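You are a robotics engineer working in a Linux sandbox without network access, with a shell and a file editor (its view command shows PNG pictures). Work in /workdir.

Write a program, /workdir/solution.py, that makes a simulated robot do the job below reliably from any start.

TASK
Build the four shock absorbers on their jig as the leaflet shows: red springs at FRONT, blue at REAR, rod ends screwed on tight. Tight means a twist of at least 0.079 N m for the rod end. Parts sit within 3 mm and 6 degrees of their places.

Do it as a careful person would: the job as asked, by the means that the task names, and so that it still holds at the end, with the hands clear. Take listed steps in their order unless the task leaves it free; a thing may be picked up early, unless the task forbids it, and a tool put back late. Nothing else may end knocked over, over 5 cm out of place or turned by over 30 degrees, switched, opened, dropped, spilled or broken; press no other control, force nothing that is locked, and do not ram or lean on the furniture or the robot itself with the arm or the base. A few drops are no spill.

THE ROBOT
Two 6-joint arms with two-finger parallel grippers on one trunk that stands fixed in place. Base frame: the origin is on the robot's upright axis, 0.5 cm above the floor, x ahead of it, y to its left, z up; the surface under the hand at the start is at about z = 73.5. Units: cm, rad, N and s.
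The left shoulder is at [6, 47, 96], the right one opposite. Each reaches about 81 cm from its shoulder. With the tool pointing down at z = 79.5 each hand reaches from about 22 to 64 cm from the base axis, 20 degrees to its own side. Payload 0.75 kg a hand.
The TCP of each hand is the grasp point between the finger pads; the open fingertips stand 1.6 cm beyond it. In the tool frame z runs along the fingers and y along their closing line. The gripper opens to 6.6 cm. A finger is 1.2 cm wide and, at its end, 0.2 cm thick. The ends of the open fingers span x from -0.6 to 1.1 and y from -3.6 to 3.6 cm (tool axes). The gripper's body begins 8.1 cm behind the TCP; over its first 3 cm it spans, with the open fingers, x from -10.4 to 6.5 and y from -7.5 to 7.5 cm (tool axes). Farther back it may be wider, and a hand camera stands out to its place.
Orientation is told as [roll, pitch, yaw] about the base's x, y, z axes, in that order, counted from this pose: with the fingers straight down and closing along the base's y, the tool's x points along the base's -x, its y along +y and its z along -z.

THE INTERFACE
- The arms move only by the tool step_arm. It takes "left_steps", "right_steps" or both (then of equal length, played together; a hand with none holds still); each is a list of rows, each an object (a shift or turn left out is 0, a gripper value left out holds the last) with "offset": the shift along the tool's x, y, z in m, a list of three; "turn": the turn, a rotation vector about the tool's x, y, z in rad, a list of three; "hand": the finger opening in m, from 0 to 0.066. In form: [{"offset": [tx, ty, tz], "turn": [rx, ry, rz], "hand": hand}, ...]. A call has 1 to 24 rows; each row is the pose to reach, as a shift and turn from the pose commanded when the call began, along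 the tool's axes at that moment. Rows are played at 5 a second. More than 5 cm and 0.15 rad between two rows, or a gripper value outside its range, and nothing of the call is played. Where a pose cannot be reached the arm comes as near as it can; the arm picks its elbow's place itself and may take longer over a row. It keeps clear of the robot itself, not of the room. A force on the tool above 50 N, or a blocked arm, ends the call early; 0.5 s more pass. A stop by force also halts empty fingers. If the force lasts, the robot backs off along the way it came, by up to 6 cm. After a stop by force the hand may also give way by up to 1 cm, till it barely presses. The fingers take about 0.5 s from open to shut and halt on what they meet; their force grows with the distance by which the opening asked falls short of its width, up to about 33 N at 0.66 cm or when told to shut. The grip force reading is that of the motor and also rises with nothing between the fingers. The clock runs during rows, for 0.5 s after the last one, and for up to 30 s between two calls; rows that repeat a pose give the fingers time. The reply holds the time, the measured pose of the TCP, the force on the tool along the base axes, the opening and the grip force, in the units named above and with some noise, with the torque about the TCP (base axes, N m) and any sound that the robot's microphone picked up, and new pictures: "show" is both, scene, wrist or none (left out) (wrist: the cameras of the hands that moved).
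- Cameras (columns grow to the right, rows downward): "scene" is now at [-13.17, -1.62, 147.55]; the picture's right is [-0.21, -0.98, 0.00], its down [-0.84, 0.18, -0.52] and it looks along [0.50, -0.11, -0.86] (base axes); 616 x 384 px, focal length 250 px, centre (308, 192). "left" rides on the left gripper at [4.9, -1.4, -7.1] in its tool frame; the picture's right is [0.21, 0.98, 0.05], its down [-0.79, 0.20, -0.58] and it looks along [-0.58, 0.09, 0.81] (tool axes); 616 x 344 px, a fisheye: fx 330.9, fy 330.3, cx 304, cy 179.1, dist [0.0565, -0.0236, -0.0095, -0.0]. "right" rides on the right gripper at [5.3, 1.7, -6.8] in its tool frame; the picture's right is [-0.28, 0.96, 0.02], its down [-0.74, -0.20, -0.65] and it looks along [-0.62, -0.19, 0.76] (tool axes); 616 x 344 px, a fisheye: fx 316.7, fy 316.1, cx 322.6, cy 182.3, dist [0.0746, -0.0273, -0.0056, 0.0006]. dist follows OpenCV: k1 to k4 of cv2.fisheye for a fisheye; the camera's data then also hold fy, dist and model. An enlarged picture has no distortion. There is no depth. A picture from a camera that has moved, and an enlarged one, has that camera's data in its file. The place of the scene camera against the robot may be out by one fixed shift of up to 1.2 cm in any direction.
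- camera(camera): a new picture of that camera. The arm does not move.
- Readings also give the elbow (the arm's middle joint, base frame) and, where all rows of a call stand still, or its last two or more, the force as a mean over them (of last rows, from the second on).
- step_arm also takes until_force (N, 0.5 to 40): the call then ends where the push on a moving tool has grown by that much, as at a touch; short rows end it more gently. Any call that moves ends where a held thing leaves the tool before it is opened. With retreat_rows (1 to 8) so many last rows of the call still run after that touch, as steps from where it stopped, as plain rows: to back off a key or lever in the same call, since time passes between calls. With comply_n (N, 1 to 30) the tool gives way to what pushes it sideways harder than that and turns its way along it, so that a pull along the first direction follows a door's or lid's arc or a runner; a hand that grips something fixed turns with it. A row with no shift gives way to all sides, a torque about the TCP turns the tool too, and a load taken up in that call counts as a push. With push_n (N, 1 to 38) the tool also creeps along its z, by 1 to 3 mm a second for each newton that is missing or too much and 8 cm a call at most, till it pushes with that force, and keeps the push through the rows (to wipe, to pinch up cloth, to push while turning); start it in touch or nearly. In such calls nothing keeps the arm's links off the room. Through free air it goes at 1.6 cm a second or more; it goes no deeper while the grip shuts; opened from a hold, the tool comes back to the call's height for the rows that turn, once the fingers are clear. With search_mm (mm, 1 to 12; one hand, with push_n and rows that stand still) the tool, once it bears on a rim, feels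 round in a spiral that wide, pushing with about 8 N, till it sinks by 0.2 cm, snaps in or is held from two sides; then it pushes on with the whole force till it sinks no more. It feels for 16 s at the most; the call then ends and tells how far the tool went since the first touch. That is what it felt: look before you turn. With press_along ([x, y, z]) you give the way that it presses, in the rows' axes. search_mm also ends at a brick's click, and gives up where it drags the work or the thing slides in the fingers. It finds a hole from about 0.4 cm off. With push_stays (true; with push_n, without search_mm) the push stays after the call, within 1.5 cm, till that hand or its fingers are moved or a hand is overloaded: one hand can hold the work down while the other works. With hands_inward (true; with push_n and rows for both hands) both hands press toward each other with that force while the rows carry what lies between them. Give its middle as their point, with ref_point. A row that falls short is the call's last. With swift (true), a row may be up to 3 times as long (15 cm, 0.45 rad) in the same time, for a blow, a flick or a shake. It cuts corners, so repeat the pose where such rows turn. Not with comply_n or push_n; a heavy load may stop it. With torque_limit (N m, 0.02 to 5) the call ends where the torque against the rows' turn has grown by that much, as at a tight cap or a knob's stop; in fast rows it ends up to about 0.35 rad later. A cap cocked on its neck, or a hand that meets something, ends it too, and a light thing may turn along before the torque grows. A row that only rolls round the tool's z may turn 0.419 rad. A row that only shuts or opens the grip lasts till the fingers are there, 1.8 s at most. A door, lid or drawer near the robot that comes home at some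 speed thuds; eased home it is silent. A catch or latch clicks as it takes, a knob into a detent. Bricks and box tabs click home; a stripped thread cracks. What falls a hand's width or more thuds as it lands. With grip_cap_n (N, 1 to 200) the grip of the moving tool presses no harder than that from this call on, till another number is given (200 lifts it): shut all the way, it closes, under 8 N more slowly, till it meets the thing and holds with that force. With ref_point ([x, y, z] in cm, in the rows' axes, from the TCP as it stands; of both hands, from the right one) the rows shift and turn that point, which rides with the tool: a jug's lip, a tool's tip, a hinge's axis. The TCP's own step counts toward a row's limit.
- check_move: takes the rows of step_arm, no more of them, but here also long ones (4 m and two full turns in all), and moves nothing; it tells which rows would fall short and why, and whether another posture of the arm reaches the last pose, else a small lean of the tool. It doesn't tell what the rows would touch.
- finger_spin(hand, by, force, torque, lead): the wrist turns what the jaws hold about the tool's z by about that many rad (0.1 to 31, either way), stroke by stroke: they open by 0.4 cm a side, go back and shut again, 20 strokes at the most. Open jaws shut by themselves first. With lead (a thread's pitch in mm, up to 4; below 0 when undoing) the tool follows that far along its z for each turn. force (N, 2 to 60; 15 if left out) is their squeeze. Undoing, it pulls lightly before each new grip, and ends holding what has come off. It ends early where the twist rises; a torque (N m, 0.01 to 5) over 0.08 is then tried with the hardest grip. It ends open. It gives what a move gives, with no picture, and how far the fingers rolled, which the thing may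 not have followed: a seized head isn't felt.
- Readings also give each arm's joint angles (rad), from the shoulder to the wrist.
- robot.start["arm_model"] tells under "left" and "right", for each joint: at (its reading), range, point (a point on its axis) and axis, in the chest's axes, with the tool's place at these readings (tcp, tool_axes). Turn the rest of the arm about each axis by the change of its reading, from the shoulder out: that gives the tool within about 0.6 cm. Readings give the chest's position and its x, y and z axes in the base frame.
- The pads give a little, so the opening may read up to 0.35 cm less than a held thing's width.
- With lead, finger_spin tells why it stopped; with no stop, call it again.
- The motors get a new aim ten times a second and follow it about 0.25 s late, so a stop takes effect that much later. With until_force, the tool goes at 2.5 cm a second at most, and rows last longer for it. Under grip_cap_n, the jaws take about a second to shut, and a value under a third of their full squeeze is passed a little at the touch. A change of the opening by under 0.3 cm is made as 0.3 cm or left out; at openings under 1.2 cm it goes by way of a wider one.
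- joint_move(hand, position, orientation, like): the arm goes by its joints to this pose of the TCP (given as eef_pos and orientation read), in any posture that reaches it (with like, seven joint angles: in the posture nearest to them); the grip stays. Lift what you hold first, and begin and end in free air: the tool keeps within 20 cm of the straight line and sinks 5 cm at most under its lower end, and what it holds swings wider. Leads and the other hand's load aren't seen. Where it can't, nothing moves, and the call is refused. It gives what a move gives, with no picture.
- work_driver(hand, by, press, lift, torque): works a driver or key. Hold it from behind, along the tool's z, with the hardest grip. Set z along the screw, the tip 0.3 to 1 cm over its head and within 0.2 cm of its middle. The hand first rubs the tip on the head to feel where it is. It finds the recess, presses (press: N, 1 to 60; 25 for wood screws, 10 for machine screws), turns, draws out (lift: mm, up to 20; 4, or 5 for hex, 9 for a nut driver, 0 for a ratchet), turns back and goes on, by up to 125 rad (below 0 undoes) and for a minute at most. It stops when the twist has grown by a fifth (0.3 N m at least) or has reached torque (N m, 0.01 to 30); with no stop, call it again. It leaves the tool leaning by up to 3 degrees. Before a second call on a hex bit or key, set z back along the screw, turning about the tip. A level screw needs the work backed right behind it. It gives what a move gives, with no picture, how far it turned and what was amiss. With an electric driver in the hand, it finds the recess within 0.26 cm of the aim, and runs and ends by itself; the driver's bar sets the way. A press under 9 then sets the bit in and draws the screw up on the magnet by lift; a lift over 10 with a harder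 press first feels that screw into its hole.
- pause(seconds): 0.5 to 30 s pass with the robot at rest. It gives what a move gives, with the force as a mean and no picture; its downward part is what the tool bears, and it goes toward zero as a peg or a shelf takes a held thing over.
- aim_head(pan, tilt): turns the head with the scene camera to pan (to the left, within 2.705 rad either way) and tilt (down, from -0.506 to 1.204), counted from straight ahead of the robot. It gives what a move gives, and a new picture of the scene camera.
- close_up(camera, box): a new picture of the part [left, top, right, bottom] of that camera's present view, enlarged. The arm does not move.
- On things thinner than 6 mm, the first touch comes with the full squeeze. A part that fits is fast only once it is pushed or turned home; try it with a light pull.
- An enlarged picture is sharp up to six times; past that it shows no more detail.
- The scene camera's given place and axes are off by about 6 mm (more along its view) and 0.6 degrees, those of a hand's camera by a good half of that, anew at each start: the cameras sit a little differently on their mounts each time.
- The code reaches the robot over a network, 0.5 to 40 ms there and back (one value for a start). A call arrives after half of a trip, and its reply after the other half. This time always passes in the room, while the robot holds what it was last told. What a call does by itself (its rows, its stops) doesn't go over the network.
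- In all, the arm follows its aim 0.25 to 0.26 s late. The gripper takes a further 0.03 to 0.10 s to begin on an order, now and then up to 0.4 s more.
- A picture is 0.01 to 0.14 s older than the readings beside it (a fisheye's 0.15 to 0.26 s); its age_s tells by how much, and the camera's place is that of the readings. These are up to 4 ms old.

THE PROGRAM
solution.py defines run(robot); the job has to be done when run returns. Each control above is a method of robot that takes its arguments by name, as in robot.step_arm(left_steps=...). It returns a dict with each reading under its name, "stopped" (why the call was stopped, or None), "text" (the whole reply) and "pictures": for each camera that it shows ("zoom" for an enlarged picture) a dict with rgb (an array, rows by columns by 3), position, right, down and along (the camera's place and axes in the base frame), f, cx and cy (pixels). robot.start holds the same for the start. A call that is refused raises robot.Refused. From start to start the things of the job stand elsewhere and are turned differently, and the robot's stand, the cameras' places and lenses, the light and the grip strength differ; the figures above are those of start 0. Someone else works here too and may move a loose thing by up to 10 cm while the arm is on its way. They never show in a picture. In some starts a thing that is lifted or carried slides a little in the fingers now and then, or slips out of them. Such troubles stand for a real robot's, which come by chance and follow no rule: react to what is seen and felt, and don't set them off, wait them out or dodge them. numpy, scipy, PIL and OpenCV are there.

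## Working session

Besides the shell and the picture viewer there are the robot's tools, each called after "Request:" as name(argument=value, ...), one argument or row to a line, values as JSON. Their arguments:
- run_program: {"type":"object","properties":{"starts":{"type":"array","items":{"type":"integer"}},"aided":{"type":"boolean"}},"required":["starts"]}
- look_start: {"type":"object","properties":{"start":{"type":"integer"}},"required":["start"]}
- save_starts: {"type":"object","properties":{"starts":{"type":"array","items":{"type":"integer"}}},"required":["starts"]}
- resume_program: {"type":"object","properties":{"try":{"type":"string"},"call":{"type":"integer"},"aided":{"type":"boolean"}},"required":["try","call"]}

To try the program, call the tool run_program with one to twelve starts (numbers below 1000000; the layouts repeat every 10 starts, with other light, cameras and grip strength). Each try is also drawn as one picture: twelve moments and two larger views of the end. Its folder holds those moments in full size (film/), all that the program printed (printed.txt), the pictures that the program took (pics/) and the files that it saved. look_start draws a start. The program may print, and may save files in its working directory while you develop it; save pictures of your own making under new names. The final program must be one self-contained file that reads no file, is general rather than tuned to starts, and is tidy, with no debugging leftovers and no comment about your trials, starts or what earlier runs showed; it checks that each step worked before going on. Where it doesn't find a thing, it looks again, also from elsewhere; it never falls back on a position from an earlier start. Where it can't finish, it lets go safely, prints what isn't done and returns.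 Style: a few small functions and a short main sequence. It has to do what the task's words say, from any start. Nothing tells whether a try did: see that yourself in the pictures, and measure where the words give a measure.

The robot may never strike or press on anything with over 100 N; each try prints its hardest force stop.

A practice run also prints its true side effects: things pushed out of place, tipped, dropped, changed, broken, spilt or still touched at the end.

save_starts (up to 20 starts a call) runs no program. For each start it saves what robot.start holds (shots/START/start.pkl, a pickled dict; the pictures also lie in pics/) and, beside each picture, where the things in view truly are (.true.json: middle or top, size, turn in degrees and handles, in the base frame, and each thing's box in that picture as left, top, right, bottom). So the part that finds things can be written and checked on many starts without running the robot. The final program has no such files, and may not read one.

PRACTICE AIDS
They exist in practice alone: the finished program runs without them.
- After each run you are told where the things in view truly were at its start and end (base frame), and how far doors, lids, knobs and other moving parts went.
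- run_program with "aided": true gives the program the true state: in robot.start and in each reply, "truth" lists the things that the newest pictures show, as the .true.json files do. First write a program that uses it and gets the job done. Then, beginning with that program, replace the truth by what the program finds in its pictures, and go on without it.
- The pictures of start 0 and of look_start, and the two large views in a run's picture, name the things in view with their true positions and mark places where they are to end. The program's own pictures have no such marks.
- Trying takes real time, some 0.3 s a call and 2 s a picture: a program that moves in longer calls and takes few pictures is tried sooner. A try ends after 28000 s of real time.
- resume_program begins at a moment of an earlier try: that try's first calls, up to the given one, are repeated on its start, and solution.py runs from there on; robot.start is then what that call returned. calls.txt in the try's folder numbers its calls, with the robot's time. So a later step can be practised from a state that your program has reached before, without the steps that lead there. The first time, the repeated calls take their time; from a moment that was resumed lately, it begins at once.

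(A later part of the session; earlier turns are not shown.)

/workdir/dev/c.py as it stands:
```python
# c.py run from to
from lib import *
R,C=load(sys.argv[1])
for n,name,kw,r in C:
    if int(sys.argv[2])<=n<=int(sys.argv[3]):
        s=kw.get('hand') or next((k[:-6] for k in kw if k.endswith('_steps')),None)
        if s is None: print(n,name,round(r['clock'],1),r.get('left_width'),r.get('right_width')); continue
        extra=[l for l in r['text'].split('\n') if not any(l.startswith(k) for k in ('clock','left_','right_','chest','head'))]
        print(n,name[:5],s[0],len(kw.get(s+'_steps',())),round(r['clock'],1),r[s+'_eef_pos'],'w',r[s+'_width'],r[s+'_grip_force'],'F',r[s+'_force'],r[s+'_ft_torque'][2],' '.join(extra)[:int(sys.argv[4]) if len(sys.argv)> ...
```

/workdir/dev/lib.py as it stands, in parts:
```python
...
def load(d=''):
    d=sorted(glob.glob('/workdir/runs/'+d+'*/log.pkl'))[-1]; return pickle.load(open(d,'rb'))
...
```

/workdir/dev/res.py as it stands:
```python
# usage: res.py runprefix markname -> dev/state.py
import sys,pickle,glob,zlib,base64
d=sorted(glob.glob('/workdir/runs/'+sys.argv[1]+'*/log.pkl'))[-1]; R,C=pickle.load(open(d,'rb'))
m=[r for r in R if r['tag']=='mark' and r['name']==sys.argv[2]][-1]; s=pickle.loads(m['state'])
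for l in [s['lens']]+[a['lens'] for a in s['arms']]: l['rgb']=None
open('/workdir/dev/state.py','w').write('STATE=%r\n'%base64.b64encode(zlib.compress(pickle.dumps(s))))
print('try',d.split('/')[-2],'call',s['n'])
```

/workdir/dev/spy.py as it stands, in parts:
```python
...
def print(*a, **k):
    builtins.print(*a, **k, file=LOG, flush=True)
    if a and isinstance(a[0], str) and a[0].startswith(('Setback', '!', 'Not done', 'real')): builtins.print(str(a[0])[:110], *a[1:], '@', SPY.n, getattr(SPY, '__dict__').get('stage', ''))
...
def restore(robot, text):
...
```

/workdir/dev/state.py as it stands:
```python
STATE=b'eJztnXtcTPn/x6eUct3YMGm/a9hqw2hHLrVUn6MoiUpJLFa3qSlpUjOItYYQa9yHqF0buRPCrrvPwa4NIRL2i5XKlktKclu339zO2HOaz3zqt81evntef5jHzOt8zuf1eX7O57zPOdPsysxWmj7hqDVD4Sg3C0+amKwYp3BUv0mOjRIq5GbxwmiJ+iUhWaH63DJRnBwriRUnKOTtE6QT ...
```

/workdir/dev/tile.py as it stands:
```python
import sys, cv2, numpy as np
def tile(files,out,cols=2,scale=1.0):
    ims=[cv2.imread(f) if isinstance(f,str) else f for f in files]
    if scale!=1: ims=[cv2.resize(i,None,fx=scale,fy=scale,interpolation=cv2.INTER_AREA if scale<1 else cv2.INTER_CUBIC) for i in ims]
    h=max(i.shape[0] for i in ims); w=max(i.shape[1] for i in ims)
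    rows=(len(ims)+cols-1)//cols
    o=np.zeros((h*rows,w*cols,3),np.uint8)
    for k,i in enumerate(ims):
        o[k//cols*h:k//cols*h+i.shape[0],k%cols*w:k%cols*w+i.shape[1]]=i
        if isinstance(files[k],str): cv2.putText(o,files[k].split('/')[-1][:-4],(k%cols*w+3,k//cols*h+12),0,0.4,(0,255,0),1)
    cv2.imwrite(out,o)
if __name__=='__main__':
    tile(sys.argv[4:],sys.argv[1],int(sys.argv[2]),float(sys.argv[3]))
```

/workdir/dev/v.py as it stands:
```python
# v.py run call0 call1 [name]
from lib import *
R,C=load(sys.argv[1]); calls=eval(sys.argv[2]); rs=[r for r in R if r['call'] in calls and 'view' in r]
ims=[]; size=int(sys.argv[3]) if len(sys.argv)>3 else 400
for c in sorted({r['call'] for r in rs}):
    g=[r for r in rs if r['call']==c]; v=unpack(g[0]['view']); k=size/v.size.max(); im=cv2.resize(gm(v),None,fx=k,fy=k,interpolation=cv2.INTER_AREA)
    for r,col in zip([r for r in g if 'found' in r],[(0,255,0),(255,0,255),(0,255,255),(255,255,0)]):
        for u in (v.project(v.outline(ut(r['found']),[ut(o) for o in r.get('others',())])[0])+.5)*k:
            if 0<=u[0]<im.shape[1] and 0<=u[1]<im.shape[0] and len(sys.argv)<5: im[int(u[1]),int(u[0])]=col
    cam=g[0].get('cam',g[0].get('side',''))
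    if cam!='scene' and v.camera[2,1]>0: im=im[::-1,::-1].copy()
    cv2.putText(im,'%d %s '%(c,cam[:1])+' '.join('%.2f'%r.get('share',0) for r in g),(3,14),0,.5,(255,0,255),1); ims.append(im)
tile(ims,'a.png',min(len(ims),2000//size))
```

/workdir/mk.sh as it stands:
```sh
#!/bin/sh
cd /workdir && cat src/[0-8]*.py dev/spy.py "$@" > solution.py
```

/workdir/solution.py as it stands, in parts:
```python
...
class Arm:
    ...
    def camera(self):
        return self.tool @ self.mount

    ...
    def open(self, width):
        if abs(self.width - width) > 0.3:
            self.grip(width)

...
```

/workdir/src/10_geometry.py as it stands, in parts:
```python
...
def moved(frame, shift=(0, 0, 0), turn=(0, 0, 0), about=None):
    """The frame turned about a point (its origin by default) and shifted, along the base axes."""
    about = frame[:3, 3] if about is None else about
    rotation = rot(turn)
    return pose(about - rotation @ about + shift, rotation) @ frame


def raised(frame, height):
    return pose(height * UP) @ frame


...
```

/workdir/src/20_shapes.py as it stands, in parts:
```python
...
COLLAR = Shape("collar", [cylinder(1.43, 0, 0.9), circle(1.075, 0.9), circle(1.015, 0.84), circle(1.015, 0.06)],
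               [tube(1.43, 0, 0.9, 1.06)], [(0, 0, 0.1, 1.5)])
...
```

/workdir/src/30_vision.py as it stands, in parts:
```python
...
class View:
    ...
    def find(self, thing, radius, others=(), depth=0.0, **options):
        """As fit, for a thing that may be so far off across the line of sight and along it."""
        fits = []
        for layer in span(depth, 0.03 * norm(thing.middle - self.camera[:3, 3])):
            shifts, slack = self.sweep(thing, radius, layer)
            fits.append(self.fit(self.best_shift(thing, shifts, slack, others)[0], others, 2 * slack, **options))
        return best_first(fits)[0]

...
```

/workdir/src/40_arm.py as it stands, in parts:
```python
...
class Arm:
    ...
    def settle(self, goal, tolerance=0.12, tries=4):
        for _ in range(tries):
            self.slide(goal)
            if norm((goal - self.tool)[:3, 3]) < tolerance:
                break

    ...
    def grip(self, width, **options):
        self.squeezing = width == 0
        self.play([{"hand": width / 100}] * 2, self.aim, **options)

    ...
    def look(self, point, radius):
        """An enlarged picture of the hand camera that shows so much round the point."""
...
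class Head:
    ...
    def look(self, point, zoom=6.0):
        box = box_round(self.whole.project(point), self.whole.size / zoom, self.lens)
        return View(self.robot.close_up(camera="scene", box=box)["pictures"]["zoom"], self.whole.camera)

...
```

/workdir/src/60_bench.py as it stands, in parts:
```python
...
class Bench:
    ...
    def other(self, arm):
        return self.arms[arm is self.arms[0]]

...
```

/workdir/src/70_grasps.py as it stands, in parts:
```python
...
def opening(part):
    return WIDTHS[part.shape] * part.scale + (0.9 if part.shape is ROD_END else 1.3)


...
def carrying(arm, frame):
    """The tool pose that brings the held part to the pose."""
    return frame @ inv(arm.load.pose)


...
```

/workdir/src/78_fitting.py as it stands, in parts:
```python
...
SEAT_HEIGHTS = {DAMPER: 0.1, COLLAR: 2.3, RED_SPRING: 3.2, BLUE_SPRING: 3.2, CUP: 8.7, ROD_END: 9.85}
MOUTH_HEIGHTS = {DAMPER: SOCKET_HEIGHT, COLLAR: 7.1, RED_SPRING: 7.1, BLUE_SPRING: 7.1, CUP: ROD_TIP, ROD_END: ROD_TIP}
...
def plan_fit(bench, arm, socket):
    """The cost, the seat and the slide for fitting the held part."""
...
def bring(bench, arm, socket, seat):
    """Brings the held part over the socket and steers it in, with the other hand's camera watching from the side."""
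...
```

```bash
cd /workdir/dev; ./lg 036_start41 "-- ready collar 1" 9; ./lg 036_start44 "-- ready collar 1" 9; python3 c.py 036_start41 312 319 200;  python3 c.py 036_start44 356 363 200; grep -h -B2 '^seat collar' ../runs/03[26]*/log.txt | grep -v '=>\|^--' | sed 's/  */ /g;s/\[ /[/g;s/ \]/]/g' | awk '/down/{printf "%s",$0;next}{print " ->",$3,$(NF-2)}' | paste - - -
```

```text
-- ready collar 1 call 297 t 359
 l [0.03 0.04 1.36] 0.82 0.76 [-0. 0.] r [0.04 -0.23 1.4] 0.82 0.72 [-0. 0.] => [0.11 -0.22 1.36] err [-0.09 0.09 0.07] 307
 l [-0.01 0.26 0.36] 0.7 0.74 [-0. 0.] r [-0.05 0.02 0.4] 0.81 0.66 [-0. 0.] => [0.06 0.04 0.33] err [-0.1 0.07 0.06] 311
 peck [0.27 0.08 -0.12]
 wiggle [0.09 -0.05 -0.96]
 l [-0.05 0.24 -0.93] 0.74 0.78 [0. 0.] r [-0.09 -0.03 -0.91] 0.73 0.67 [0. 0.] => [0.03 -0.01 -0.96] err [-0.03 0.03 0.06] 315
 down 0.6 [-0.06 -0.07 -0.32]
seat collar 1 [-0.33 -0.08 0.27] 0.26 0.26 319
Setback: the collar does not show in its seat
-- ready collar 1 call 342 t 443
 l [0.08 0.35 1.42] 0.74 0.69 [0. 0.] r [0.03 -0.03 1.36] 0.77 0.66 [0. 0.] => [-0.01 -0.03 1.41] err [0.03 0.09 0.06] 351
 l [0.15 0.29 0.29] 0.74 0.64 [-0. -0.] r [-0.05 0.01 0.33] 0.73 0.65 [-0. -0.] => [0.08 0.01 0.26] err [-0.03 0.02 0.1] 355
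 peck [0.16 0.09 -0.27]
 wiggle [0.08 -0.12 -0.72]
 l [0.1 0.24 -0.63] 0.66 0.58 [-0. -0.] r [0.01 -0.03 -0.71] 0.52 0.62 [-0. -0.] => [0.04 -0.03 -0.67] err [0.07 -0.06 0.03] 359
 down 0.6 [-0.11 -0.04 -0.34]
seat collar 1 [0.05 -0.01 0.15] 0.37 0.37 363
Setback: the collar does not show in its seat
312 step_ r 8 375.3 [53.19, -2.78, 84.64] w 2.66 32.9 F [0.0, 0.7, 8.4] -0.08 right joints allow a turn about the tool's z of: [2.269, -3.665]
313 step_ r 22 380.2 [53.04, -2.9, 83.79] w 2.66 32.8 F [5.8, 7.5, -5.2] 0.16 right joints allow a turn about the tool's z of: [2.269, -3.665]
316 step_ r 10 383.1 [52.94, -2.91, 80.33] w 2.66 33.3 F [-7.9, -8.5, 4.3] -0.09 right joints allow a turn about the tool's z of: [2.269, -3.84]
317 step_ r 2 384.2 [53.05, -2.88, 80.35] w 4.06 0.2 F [-4.2, -5.2, 3.6] -0.1 right joints allow a turn about the tool's z of: [2.269, -3.84]
318 step_ r 6 386.0 [51.0, -3.44, 83.66] w 4.06 0.0 F [12.4, 14.5, -4.1] 0.09 right joints allow a turn about the tool's z of: [2.269, -3.84]
356 step_ r 7 458.0 [49.18, -2.01, 84.55] w 2.92 33.4 F [1.9, 3.2, 8.2] -0.16 right joints allow a turn about the tool's z of: [1.745, -4.189]
357 step_ r 22 462.9 [49.11, -2.21, 84.1] w 2.92 32.5 F [9.9, 13.6, -5.3] -0.15 right joints allow a turn about the tool's z of: [1.745, -4.189]
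360 step_ r 11 466.1 [48.94, -2.24, 79.88] w 2.92 33.5 F [-9.8, -12.9, 3.6] -0.11 right joints allow a turn about the tool's z of: [1.745, -4.363]
361 step_ r 2 467.7 [48.94, -2.24, 79.88] w 4.32 0.1 F [0.5, 1.7, 0.3] -0.03 right joints allow a turn about the tool's z of: [1.745, -4.363]
362 step_ r 6 469.4 [46.73, -2.14, 83.37] w 4.32 0.0 F [11.4, 15.4, -5.2] 0.2 right joints allow a turn about the tool's z of: [1.745, -4.363]
 down 0.6 [-0.07 0.08 -0.14] -> 1 0.62	 down 0.6 [-0.02 0.01 -0.09] -> 2 0.52	 down 0.6 [0.05 0.04 -0.24] -> 0 0.77
 down 0.6 [0.07 0.12 0.02] -> 3 0.75	 down 0.6 [0.01 -0.03 -0.29] -> 1 0.65	 down 0.6 [0.08 0.04 -0.12] -> 2 0.56
 down 0.6 [-0.04 -0.08 -0.39] -> 0 0.8	 down 0.6 [0.07 0.1 0.01] -> 3 0.34	 down 0.6 [0.09 -0.03 -0.18] -> 1 0.62
 down 0.6 [-0.01 0.04 -0.27] -> 2 0.59	 down 0.6 [0.12 0.07 0.12] -> 0 0.82	 down 0.6 [-0.03 0.05 -0.27] -> 3 0.85
 down 0.6 [-0.06 -0.07 -0.32] -> 1 0.26		awk: cmd. line:1: (FILENAME=- FNR=27) fatal: attempt to access field -2
```

```bash
cd /workdir; python3 dev/res.py 036_start41 "ready collar 1"; cat > dev/m6.py <<'EOF'
LIMIT=900; IDLE=100
def main(robot):
    b = restore(robot, STATE); arm = next(a for a in b.arms if a.load); other = b.other(arm)
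    _, seat, slide = plan_fit(b, arm, 1)
    mouth = bring(b, arm, 1, seat)
    home = carrying(arm, raised(mouth, (SEAT_HEIGHTS[COLLAR] - MOUTH_HEIGHTS[COLLAR]) * b.scale))
    arm.load = None; b.stacks[1].append(seat); rng = np.random.default_rng(1); out = []
    for k in range(40):
        side = np.r_[rng.normal(0, .12, 2), 0] * (k > 0)
        arm.slide(moved(raised(home, .4), side), .5, free=False)
        at = (arm.tool - home)[:3, 3]
        arm.grip(opening(seat)); jump = (arm.tool - home)[:3, 3] - at
        snd = [l for l in arm.reply['text'].split('\n') if 'sound' in l or 'thud' in l or 'click' in l]
        v = other.look(b.stacks[1][0].middle, 6); d, share = v.find(b.stacks[1][0], 1, [arm.fingers, seat])
        print(k, at, jump, round(share, 2), snd); out.append(round(share, 1))
        if share < .4: break
        arm.settle(raised(home, -.05), .1, 2); arm.grip(0); arm.slide(raised(home, 1.5), .5, free=False)
    print('!', k, at, jump, snd)
EOF
./mk.sh dev/state.py dev/m6.py
```

```text
try 036_start41 call 343
```

Request:
resume_program(
  try="036_start41",
  call=297,
)

```text
start 41: the program ran to its end; ended at 464 s after 95 calls; force stops 0; side effects: the hand isn't clear of sk collar2; picture: runs/037_start41/film.png
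truly, at the start (base frame, cm): damper middle [36.8, 17.1, 80.7], turned -158.0 degrees; preload collar middle [64.7, 6.8, 75.3], turned 127.0 degrees; red coil spring middle [56.0, 15.3, 77.7], turned -48.0 degrees; yellow spring cup middle [63.9, -39.0, 75.4], turned 142.0 degrees; damper middle [43.0, 17.9, 80.7], turned -122.0 degrees; preload collar middle [66.4, -24.6, 75.3], turned 149.0 degrees; red coil spring middle [62.2, 1.8, 77.7], turned -42.0 degrees; yellow spring cup middle [56.8, -37.3, 75.4], turned -12.0 degrees; damper middle [37.6, 10.9, 80.7], turned -22.0 degrees; preload collar middle [52.6, -41.0, 75.3], turned -19.0 degrees; blue coil spring middle [50.9, 28.7, 77.7], turned -145.0 degrees; yellow spring cup middle [72.1, -21.2, 75.4], turned -157.0 degrees; damper middle [43.8, 11.7, 80.7], turned 143.0 degrees; preload collar middle [65.0, -7.9, 75.3], turned -88.0 degrees; blue coil spring middle [52.3, 24.6, 77.7], turned -109.0 degrees; yellow spring cup middle [42.5, -10.2, 75.4], turned -178.0 degrees
truly, at the end (base frame, cm): damper middle [53.9, -17.0, 80.9], turned -88.0 degrees; red coil spring middle [56.0, 15.3, 77.7], turned -48.0 degrees; yellow spring cup middle [63.9, -39.0, 75.4], turned 142.0 degrees; damper middle [53.3, 3.6, 80.9], turned -88.0 degrees; preload collar middle [66.4, -24.6, 75.3], turned 149.0 degrees; red coil spring middle [62.2, 1.8, 77.7], turned -42.0 degrees; yellow spring cup middle [56.8, -37.3, 75.4], turned -12.0 degrees; damper middle [53.7, -10.1, 80.9], turned -89.0 degrees; preload collar middle [53.1, -3.7, 78.8], turned 49.0 degrees; blue coil spring middle [50.9, 28.7, 77.7], turned -145.0 degrees; yellow spring cup middle [72.1, -21.2, 75.4], turned -157.0 degrees; damper middle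 [52.7, -4.2, 81.3], turned 93.0 degrees; preload collar middle [34.3, -0.3, 75.3], turned -59.0 degrees; blue coil spring middle [52.3, 24.6, 77.7], turned -109.0 degrees; yellow spring cup middle [42.5, -10.2, 75.4], turned -178.0 degrees; rod end middle [50.8, -22.2, 75.3], turned 88.0 degrees
! 11 [0.16 0.13 0.48] [0.02 0.05 0.01] [] @ 438 
real time 88 cpu 3 sim 464 @ 438
```

```bash
cd /workdir; cat dev/res.py; dev/lg 037 "." 30
```

```text
# usage: res.py runprefix markname -> dev/state.py
import sys,pickle,glob,zlib,base64
d=sorted(glob.glob('/workdir/runs/'+sys.argv[1]+'*/log.pkl'))[-1]; R,C=pickle.load(open(d,'rb'))
m=[r for r in R if r['tag']=='mark' and r['name']==sys.argv[2]][-1]; s=pickle.loads(m['state'])
for l in [s['lens']]+[a['lens'] for a in s['arms']]: l['rgb']=None
open('/workdir/dev/state.py','w').write('STATE=%r\n'%base64.b64encode(zlib.compress(pickle.dumps(s))))
print('try',d.split('/')[-2],'call',s['n'])
 l [-0.03 0.09 1.34] 0.76 0.74 [0. 0.] r [-0.14 -0.2 1.04] 0.81 0.7 [0. 0.] => [0.05 -0.16 1.31] err [-0.19 0.05 -0.26] 354
 l [-0.05 0.28 0.14] 0.71 0.68 [-0. 0.] r [-0.15 -0.03 0.11] 0.79 0.57 [-0. 0.] => [0.04 0. 0.1] err [-0.17 0.06 -0.] 358
 peck [0.03 -0.07 -0.82]
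 l [-0.09 0.24 -0.84] 0.75 0.75 [-0. 0.] r [-0.13 -0.05 -0.83] 0.73 0.67 [-0. 0.] => [-0.01 -0.03 -0.88] err [-0.14 0.03 0.06] 361
0 [-0.07 -0. 0.34] [-0.01 -0.05 -0.15] 0.64 []
1 [0.09 -0.01 0.68] [-0.01 -0.09 -0.3] 0.63 []
2 [0.17 0.06 0.44] [0.03 0.01 -0.03] 0.65 []
3 [0.04 0.04 0.53] [0.07 -0.03 0.05] 0.65 []
4 [0.43 0.03 1.5] [-0.08 0.09 -0.59] 0.54 []
5 [0.07 0.04 0.56] [0.03 0.09 0.03] 0.61 []
6 [0.04 0.03 0.63] [-0.08 -0.01 -0.07] 0.6 []
7 [-0.02 0.16 0.67] [-0.14 0.04 -0.18] 0.59 []
8 [-0.05 -0.07 0.3] [0.07 -0. -0.05] 0.61 []
9 [-0.08 -0.12 0.61] [0.03 -0.08 -0.06] 0.59 []
10 [0.01 -0.01 0.52] [-0.03 -0.02 -0.11] 0.61 []
11 [0.16 0.13 0.48] [0.02 0.05 0.01] 0.38 []
! 11 [0.16 0.13 0.48] [0.02 0.05 0.01] []
real time 88 cpu 3 sim 464
```

```bash
cd /workdir; sed -i 's/sys.argv\[2\]\]\[-1\]/sys.argv[2]][int(sys.argv[3]) if len(sys.argv)>3 else 0]/' dev/res.py; cd dev; timeout 200 python3 - <<'EOF'
from lib import *
R,C=load('036_start41'); K={n:(name,kw) for n,name,kw,r in C}
open('../solution.py','w').write('''
CALLS=%r
def show(robot,r):
    t=robot.camera(camera='left')['truth']
    print(r['clock'],r['right_eef_pos'],r['right_width'],[{k:v for k,v in x.items() if k not in ('box','size')} for x in t if 'collar' in x['name']][:4])
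def run(robot):
    r=robot.start; print(r['clock'],r['right_eef_pos'])
    for name,kw in CALLS:
        r=getattr(robot,name)(**kw); print(r['clock'],r['right_eef_pos'],r['right_width'])
    show(robot,r)
'''%([K[317],K[318]],))
EOF
python3 v.py 036_start41 '[314,315,319]' 500
```

```text
(no output)
```

Request:
resume_program(
  try="036_start41",
  call=316,
  aided=true,
)

```text
start 41: the program crashed; ended at 381 s after 0 calls; force stops 0; side effects: sk collar2 is still touched; picture: runs/038_start41/film.png
truly, at the start (base frame, cm): damper middle [36.8, 17.1, 80.7], turned -158.0 degrees; preload collar middle [64.7, 6.8, 75.3], turned 127.0 degrees; red coil spring middle [56.0, 15.3, 77.7], turned -48.0 degrees; yellow spring cup middle [63.9, -39.0, 75.4], turned 142.0 degrees; damper middle [43.0, 17.9, 80.7], turned -122.0 degrees; preload collar middle [66.4, -24.6, 75.3], turned 149.0 degrees; red coil spring middle [62.2, 1.8, 77.7], turned -42.0 degrees; yellow spring cup middle [56.8, -37.3, 75.4], turned -12.0 degrees; damper middle [37.6, 10.9, 80.7], turned -22.0 degrees; preload collar middle [52.6, -41.0, 75.3], turned -19.0 degrees; blue coil spring middle [50.9, 28.7, 77.7], turned -145.0 degrees; yellow spring cup middle [72.1, -21.2, 75.4], turned -157.0 degrees; damper middle [43.8, 11.7, 80.7], turned 143.0 degrees; preload collar middle [65.0, -7.9, 75.3], turned -88.0 degrees; blue coil spring middle [52.3, 24.6, 77.7], turned -109.0 degrees; yellow spring cup middle [42.5, -10.2, 75.4], turned -178.0 degrees
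truly, at the end (base frame, cm): damper middle [53.9, -17.0, 80.9], turned -88.0 degrees; red coil spring middle [56.0, 15.3, 77.7], turned -48.0 degrees; damper middle [53.3, 3.6, 80.9], turned -88.0 degrees; preload collar middle [66.4, -24.6, 75.3], turned 149.0 degrees; red coil spring middle [62.2, 1.8, 77.7], turned -42.0 degrees; damper middle [53.7, -10.1, 80.9], turned -89.0 degrees; preload collar middle [53.4, -3.4, 78.6], turned 29.0 degrees; blue coil spring middle [50.9, 28.7, 77.7], turned -145.0 degrees; damper middle [53.4, -3.3, 80.9], turned 92.0 degrees; preload collar middle [34.3, -0.3, 75.3], turned -59.0 degrees; blue coil spring middle [52.3, 24.6, 77.7], turned -109.0 degrees; yellow spring cup middle [42.5, -10.2, 75.4], turned -178.0 degrees; bleeding block middle [40.2, 14.4, 75.8], turned -83.0 degrees; peg strip middle [41.8, -27.3, 75.7], turned -41.0 degrees; leaflet middle [88.0, -4.5, 87.8], turned -90.0 degrees
Traceback (most recent call last):
  File "solution.py", line 2, in <module>
    CALLS=[('step_arm', {'right_steps': [{'hand': np.float64(0.04105275665428329)}, {'hand': np.float64(0.04105275665428329)}]}), ('step_arm', {'right_steps': [{'offset': [-0.019387757041278063, -5.189755132832374e-05, -0.020006406123990104], 'turn': [-0.00412187850013419, -0.03390446283733961, 0.010123604049519104]}, {'offset': [-0.018933833467320513, -0.0007669479355458719, -0.03500710835410288], 'turn': [-0.004397048484019879, -0.033849483356444485, 0.010172315916250776]}, {'offset': [-0.018560008816124594, -0.001398875116720646, -0.04772147017196964], 'turn': [-0.004523503410441018, -0.03379322556013382, 0.01031164314643119]}, {'offset': [-0.01831644547935781, -0.0018332757720092019, -0.056215682984600904], 'turn': [-0.004558076931187942, -0.03375184205222017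, 0.010451161705477028]}, {'offset': [-0.018232167818686376, -0.0019880217839609317, -0.05919822713342739], 'turn': [-0.004561231489053012, -0.03373672500341221, 0.010508636094456472]}, {'offset': [-0.018232167818686376, -0.0019880217839609317, -0.05919822713342739], 'turn': [-0.004561231489053012, -0.03373672500341221, 0.010508636094456472]}], 'swift': False})]
                                                  ^^
NameError: name 'np' is not defined
```

View /workdir/dev/a.png

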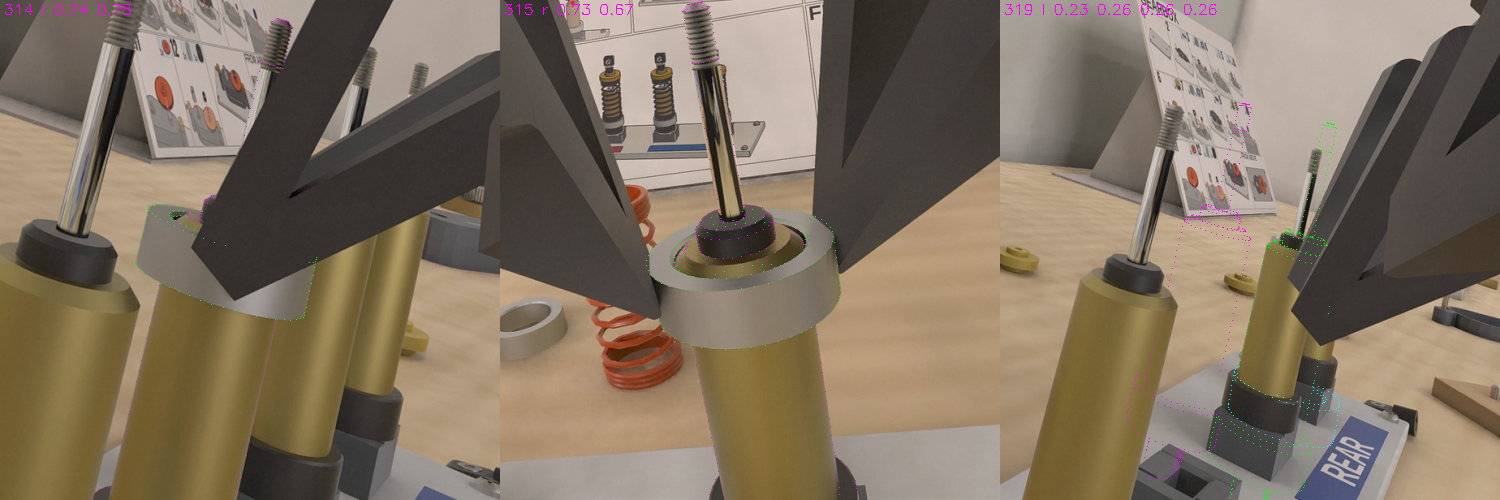

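```bash
cd /workdir; ls; ls runs | tail -20; wc -l src/*.py; cat src/10_geometry.py src/20_shapes.py
```

```text
bak_028
bak_035
dev
log.txt
mk.sh
pics
runs
shots
solution.py
src
start0
028_start3
028_start5
028_start9
029_start3
029_start5
030_start9
031_start9
032_start0
032_start3
032_start42
032_start45
033_start0
034_start3
035_start3
036_start41
036_start42
036_start44
036_start47
037_start41
038_start41
  105 src/10_geometry.py
  172 src/20_shapes.py
  167 src/30_vision.py
  238 src/40_arm.py
  115 src/50_calibration.py
  173 src/55_survey.py
  126 src/60_bench.py
  124 src/70_grasps.py
  274 src/75_handling.py
  283 src/78_fitting.py
  234 src/80_job.py
 2011 total
"""Builds four shock absorbers on their jig with two soft arms, guided by the cameras.

Lengths are in cm, angles in rad, poses are 4 x 4 matrices in the base frame.
"""
import itertools

import cv2
import numpy as np
from numpy.linalg import inv, norm
from scipy.ndimage import binary_erosion, binary_fill_holes
from scipy.optimize import least_squares
from scipy.spatial.distance import cdist
from scipy.spatial.transform import Rotation


class Setback(Exception):
    """A step did not work."""


# ---------------------------------------------------------------- geometry

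UP = np.array([0.0, 0.0, 1.0])
AZIMUTHS = np.arange(24) * np.pi / 12
FINGERS_DOWN = np.diag([-1.0, 1.0, -1.0])


def pose(position=(0, 0, 0), rotation=None):
    result = np.eye(4)
    result[:3, 3] = position
    if rotation is not None:
        result[:3, :3] = rotation
    return result


def rot(vector):
    return cv2.Rodrigues(np.asarray(vector, float))[0]


def rotvec(matrix):
    return Rotation.from_matrix(matrix[:3, :3]).as_rotvec()


def rot_y(angle):
    return rot([0, angle, 0])


def rot_z(angle):
    return rot([0, 0, angle])


def unit(vectors):
    return vectors / (norm(vectors, axis=-1, keepdims=True) + 1e-12)


def wrap(angle, period=2 * np.pi):
    return (angle + period / 2) % period - period / 2


def heading(vector):
    return np.arctan2(vector[1], vector[0])


def tilt(frame):
    return np.arccos(np.clip(frame[2, 2], -1, 1))


def swing(start, end):
    """The least turn that takes one direction into the other."""
    axis = np.cross(start, end)
    return unit(axis) * np.arctan2(norm(axis), np.dot(start, end))


def apply(frame, points):
    return np.asarray(points, float) @ frame[:3, :3].T + frame[:3, 3]


def moved(frame, shift=(0, 0, 0), turn=(0, 0, 0), about=None):
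    """The frame turned about a point (its origin by default) and shifted, along the base axes."""
    about = frame[:3, 3] if about is None else about
    rotation = rot(turn)
    return pose(about - rotation @ about + shift, rotation) @ frame


def raised(frame, height):
    return pose(height * UP) @ frame


def grid(*axes):
    return np.stack(np.meshgrid(*axes, indexing="ij"), -1).reshape(-1, len(axes))


def span(half, step):
    count = int(np.ceil(half / step))
    return np.arange(-count, count + 1) * step


def placed(frame, balls):
    """Balls are rows of a centre and a radius."""
    return np.c_[apply(frame, balls[:, :3]), balls[:, 3]]


def gap(balls, others):
    return (cdist(balls[:, :3], others[:, :3]) - balls[:, 3:] - others[:, 3]).min(initial=np.inf)


# ---------------------------------------------------------------- shapes
# An edge sample is a point, a tangent and the signed radius by which the edge is rounded.

def line(start, end, count, radius=0.0):
    start, end = np.array(start, float), np.array(end, float)
    points = np.linspace(start, end, count + 2)[1:-1]
    return np.vstack([np.c_[points, np.tile([*unit(end - start), side], (count, 1))]
                      for side in {radius, -radius}])


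def circle(radius, height):
    angles = np.linspace(0, 2 * np.pi, int(12 + 26 * radius), endpoint=False)
    cos, sin, zero = np.cos(angles), np.sin(angles), 0 * angles
    return np.c_[radius * cos, radius * sin, zero + height, -sin, cos, zero, zero]


def cylinder(radius, low, high):
    sides = line(low * UP, high * UP, int(2 + 5 * (high - low)), radius)
    return np.vstack([circle(radius, low), circle(radius, high), sides])


def rectangle(xs, ys, height):
    corners = np.array([(xs[i], ys[j], height) for i, j in ((0, 0), (1, 0), (1, 1), (0, 1), (0, 0))])
    return np.vstack([line(a, b, int(1.5 * norm(b - a)) + 3) for a, b in zip(corners, corners[1:])])


def block_edges(half, centre, radius=0.0):
    corners = grid(*[[radius - h, h - radius] for h in half]) + centre
    return np.vstack([line(a, b, int(1.5 * norm(b - a)) + 4, radius)
                      for a, b in itertools.combinations(corners, 2) if np.count_nonzero(a != b) == 1])


def block(half, centre, radius=0.0):
    """Inside test of a rounded block."""
    core = np.array(half) - radius - 0.01
    return lambda p: norm(np.maximum(np.abs(p - centre) - core, 0), axis=-1) <= radius


def tube(radius, low, high, bore=-1.0):
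    """Inside test of a tube on the z axis."""
    def inside(p):
        distance = np.hypot(p[..., 0], p[..., 1])
        return (distance > bore + 0.02) & (distance < radius - 0.02) & (p[..., 2] > low) & (p[..., 2] < high)
    return inside


def row_of_balls(start, end, count):
    return np.linspace(start, end, count)


class Shape:
    """Edges to look for, solids that hide edges, and balls to keep clear of."""

    def __init__(self, name, edges, solids, balls):
        self.name, self.edges, self.solids, self.balls = name, np.vstack(edges), solids, np.vstack(balls)
        self.height = self.edges[:, 2].max()


class Thing:
    """A shape at a pose and scale."""

    def __init__(self, shape, frame, scale):
        self.shape, self.pose, self.scale = shape, frame, scale

    def at(self, frame):
        return Thing(self.shape, frame, self.scale)

    def shifted(self, shift):
        return self.at(pose(shift) @ self.pose)

    def point(self, height):
        return apply(self.pose, height * self.scale * UP)

    @property
    def middle(self):
        return self.point(self.shape.height / 2)

    @property
    def balls(self):
        return placed(self.pose, self.shape.balls * self.scale)

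    def contains(self, points):
        local = apply(inv(self.pose), points) / self.scale
        return np.any([inside(local) for inside in self.shape.solids], axis=0)


def obstacle(balls):
    return Thing(Shape("obstacle", [np.zeros(7)], [], [np.reshape(balls, (-1, 4))]), pose(), 1.0)


def fingers_shape(width):
    """The fingertips in the tool frame, with balls round the whole hand."""
    edges, balls = [], [row_of_balls((x, -6, -10, 2.5), (x, 6, -10, 2.5), 5) for x in (-1.5, 1.5)]
    balls += [row_of_balls((0, 0, -14, 4.5), (0, 0, -20, 4.5), 3), (-8, -1.5, -13, 3.6), (-8, 1.5, -13, 3.6)]
    for side in (1, -1):
        tip, back, window = ((np.array(points) + (0, width / 2, 0)) * (1, side, 1) for points in (
            [(-0.156, -0.01, 1.6), (0.85, -0.01, 1.6), (0.85, 0.16, 1.6), (-0.156, 0.16, 1.6)],
            [(-1.2, 0.281, -1.4), (1.435, 0.281, -1.4), (1.45, 1.44, -1.4), (-1.3, 1.44, -1.4)],
            [(0.24, 0.164, -0.19), (-0.185, 0.281, -1.4), (0.47, 0.281, -1.4)]))
        edges += [line(a, b, 20) for a, b in zip(tip, back)] + [line(tip[0], tip[1], 14), line(tip[1], tip[2], 3)]
        edges += [line(window[0], corner, 10) for corner in window[1:]]
        for depth in (0.1, 0.45, 0.9, 1.5, 2.3, 3.3, 4.6, 6.2, 8.0):
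            radius, flare = min(0.09 + 0.17 * depth, 1.2), min(depth, 6.2)
            y = side * (width / 2 + 0.07 * flare + radius)
            balls.append(row_of_balls((radius - 0.2 - 0.4 * flare, y, 1.6 - depth, radius),
                                      (0.88 + 0.28 * flare - radius, y, 1.6 - depth, radius), 3))

    def inside(p):
        x, y, depth = p[..., 0], np.abs(p[..., 1]) - width / 2, 1.6 - p[..., 2]
        return ((depth > 0) & (depth < 7) & (y > 0.02 + 0.097 * depth) & (y < 0.13 + 0.427 * depth)
                & (x > -0.13 - 0.348 * depth) & (x < 0.82 + 0.195 * depth))
    return Shape("fingers", edges, [inside], balls)


def spring_shape(name):
    ends = [(0, 0.545), (5.305, 5.85)]
    edges = [circle(radius, height) for radius in (1.25, 1.095) for height in np.ravel(ends)]
    edges += [line(low * UP, high * UP, 4, 1.29) for low, high in ends]
    return Shape(name, edges, [tube(1.25, *end, 1.095) for end in ends],
                 [row_of_balls((0, 0, 0.8, 1.45), (0, 0, 5, 1.45), 4)])


def eye_edges(block_size, ring_height, ring_depth):
    """Edges of a flat eye with a metal ring on each face."""
    rings = [circle(radius, side * ring_depth) for radius in (0.346, 0.346, 0.142) for side in (1, -1)]
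    return block_edges(*block_size), np.vstack(rings)[:, [0, 2, 1, 3, 5, 4, 6]] + np.eye(7)[2] * ring_height


PLATE_THICKNESS, SOCKET_HEIGHT = 0.58, 1.3
PLATE = ((4.2, 14.99, PLATE_THICKNESS / 2), (-0.04, 0, -PLATE_THICKNESS / 2))
SOCKET_PLACES = np.array([(0, y, 0) for y in (10.5, 3.5, -3.5, -10.5)])
SOCKET_BLOCKS = [((1.15, 1.45, SOCKET_HEIGHT / 2), place + SOCKET_HEIGHT / 2 * UP) for place in SOCKET_PLACES]
SOCKET = Shape("socket", [block_edges(SOCKET_BLOCKS[0][0], SOCKET_HEIGHT / 2 * UP)], [tube(1, 0, 1)], [(0, 0, 0.3, 1.9)])
JIG = Shape("jig",
            [block_edges(*PLATE), rectangle((-3.59, -2), (1.8, 12.2), 0), rectangle((-3.59, -2), (-12.2, -1.8), 0),
             *[block_edges(*socket) for socket in SOCKET_BLOCKS],
             *[rectangle((-0.42, 0.42), (y - 0.75, y + 0.75), 1.14) for _, y, _ in SOCKET_PLACES]],
            [block(*PLATE), *[block(half - 0.08 * UP, centre - 0.08 * UP) for half, centre in SOCKET_BLOCKS]],
            [*[(*edge[:3], 0.45) for edge in rectangle((-3.9, 3.9), (-14.7, 14.7), -0.3)],
             *[(0, y, 0.3, 1.9) for _, y, _ in SOCKET_PLACES]])

STRIP_HEIGHT, STAND_FLOOR = 0.97, 0.62
BOARD = ((9.12, 2.47, STRIP_HEIGHT / 2), STRIP_HEIGHT / 2 * UP)
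PEG_PLACES = np.array([(x, 0, STRIP_HEIGHT) for x in (-6.92, -2.31, 2.31, 6.92)])
STRIP = Shape("peg strip", [block_edges(*BOARD), *[line(peg, peg + 0.5 * UP, 4, 0.17) for peg in PEG_PLACES]],
              [block(*BOARD)],
              [*[(*edge[:3], 0.45) for edge in rectangle((-8.7, 8.7), (-2.05, 2.05), 0.3)],
               *[(*peg + 0.3 * UP, 0.2) for peg in PEG_PLACES]])

COLLAR = Shape("collar", [cylinder(1.43, 0, 0.9), circle(1.075, 0.9), circle(1.015, 0.84), circle(1.015, 0.06)],
               [tube(1.43, 0, 0.9, 1.06)], [(0, 0, 0.1, 1.5)])
CUP_STEPS = [(1.07, 0, 0.35), (1.4, 0.35, 0.85), (0.7, 0.85, 1.15)]
CUP = Shape("cup", [*[cylinder(*step) for step in CUP_STEPS], circle(0.233, 1.15)],
            [tube(*step) for step in CUP_STEPS], [(0, 0, 0.1, 1.5)])
RED_SPRING, BLUE_SPRING = spring_shape("red spring"), spring_shape("blue spring")

ROD_HEAD, DAMPER_EYE = ((0.688, 0.352, 0.697), 1.705 * UP, 0.245), ((0.684, 0.372, 0.8), 0.8 * UP, 0.18)
ROD_END = Shape("rod end", [cylinder(0.542, 0, 1.015), circle(0.3, 0), *eye_edges(ROD_HEAD, 1.71, 0.378)],
                [tube(0.542, 0, 1.015), block(*ROD_HEAD), block((0.4, 0.408, 0.4), 1.71 * UP)],
                [(0, 0, 0.55, 0.7), (0, 0, 1.75, 0.8)])

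DAMPER_STEPS = [(1.3, 1.19, 2.14), (1, 2.19, 6.81), (0.595, 7, 7.3), (0.187, 7.4, 9.8), (0.187, 9.8, 10.52)]
DAMPER = Shape("damper",
               [*[cylinder(*step) for step in DAMPER_STEPS], circle(0.815, 7), circle(0.5, 7.4), circle(0.1, 10.6),
                *eye_edges(DAMPER_EYE, 0.585, 0.433)],
               [*[tube(*step) for step in DAMPER_STEPS], tube(1.25, 2, 2.18), tube(0.815, 6, 7), tube(0.5, 7, 7.4),
                block(*DAMPER_EYE)],
               [(0, 0, 0.7, 0.8), row_of_balls((0, 0, 1.8, 1.3), (0, 0, 6.3, 1.1), 5),
                row_of_balls((0, 0, 7.5, 0.3), (0, 0, 10.4, 0.3), 6)])
EYE = Shape("eye", [cylinder(*DAMPER_STEPS[0]), *eye_edges(DAMPER_EYE, 0.585, 0.433)], DAMPER.solids, DAMPER.balls)
```

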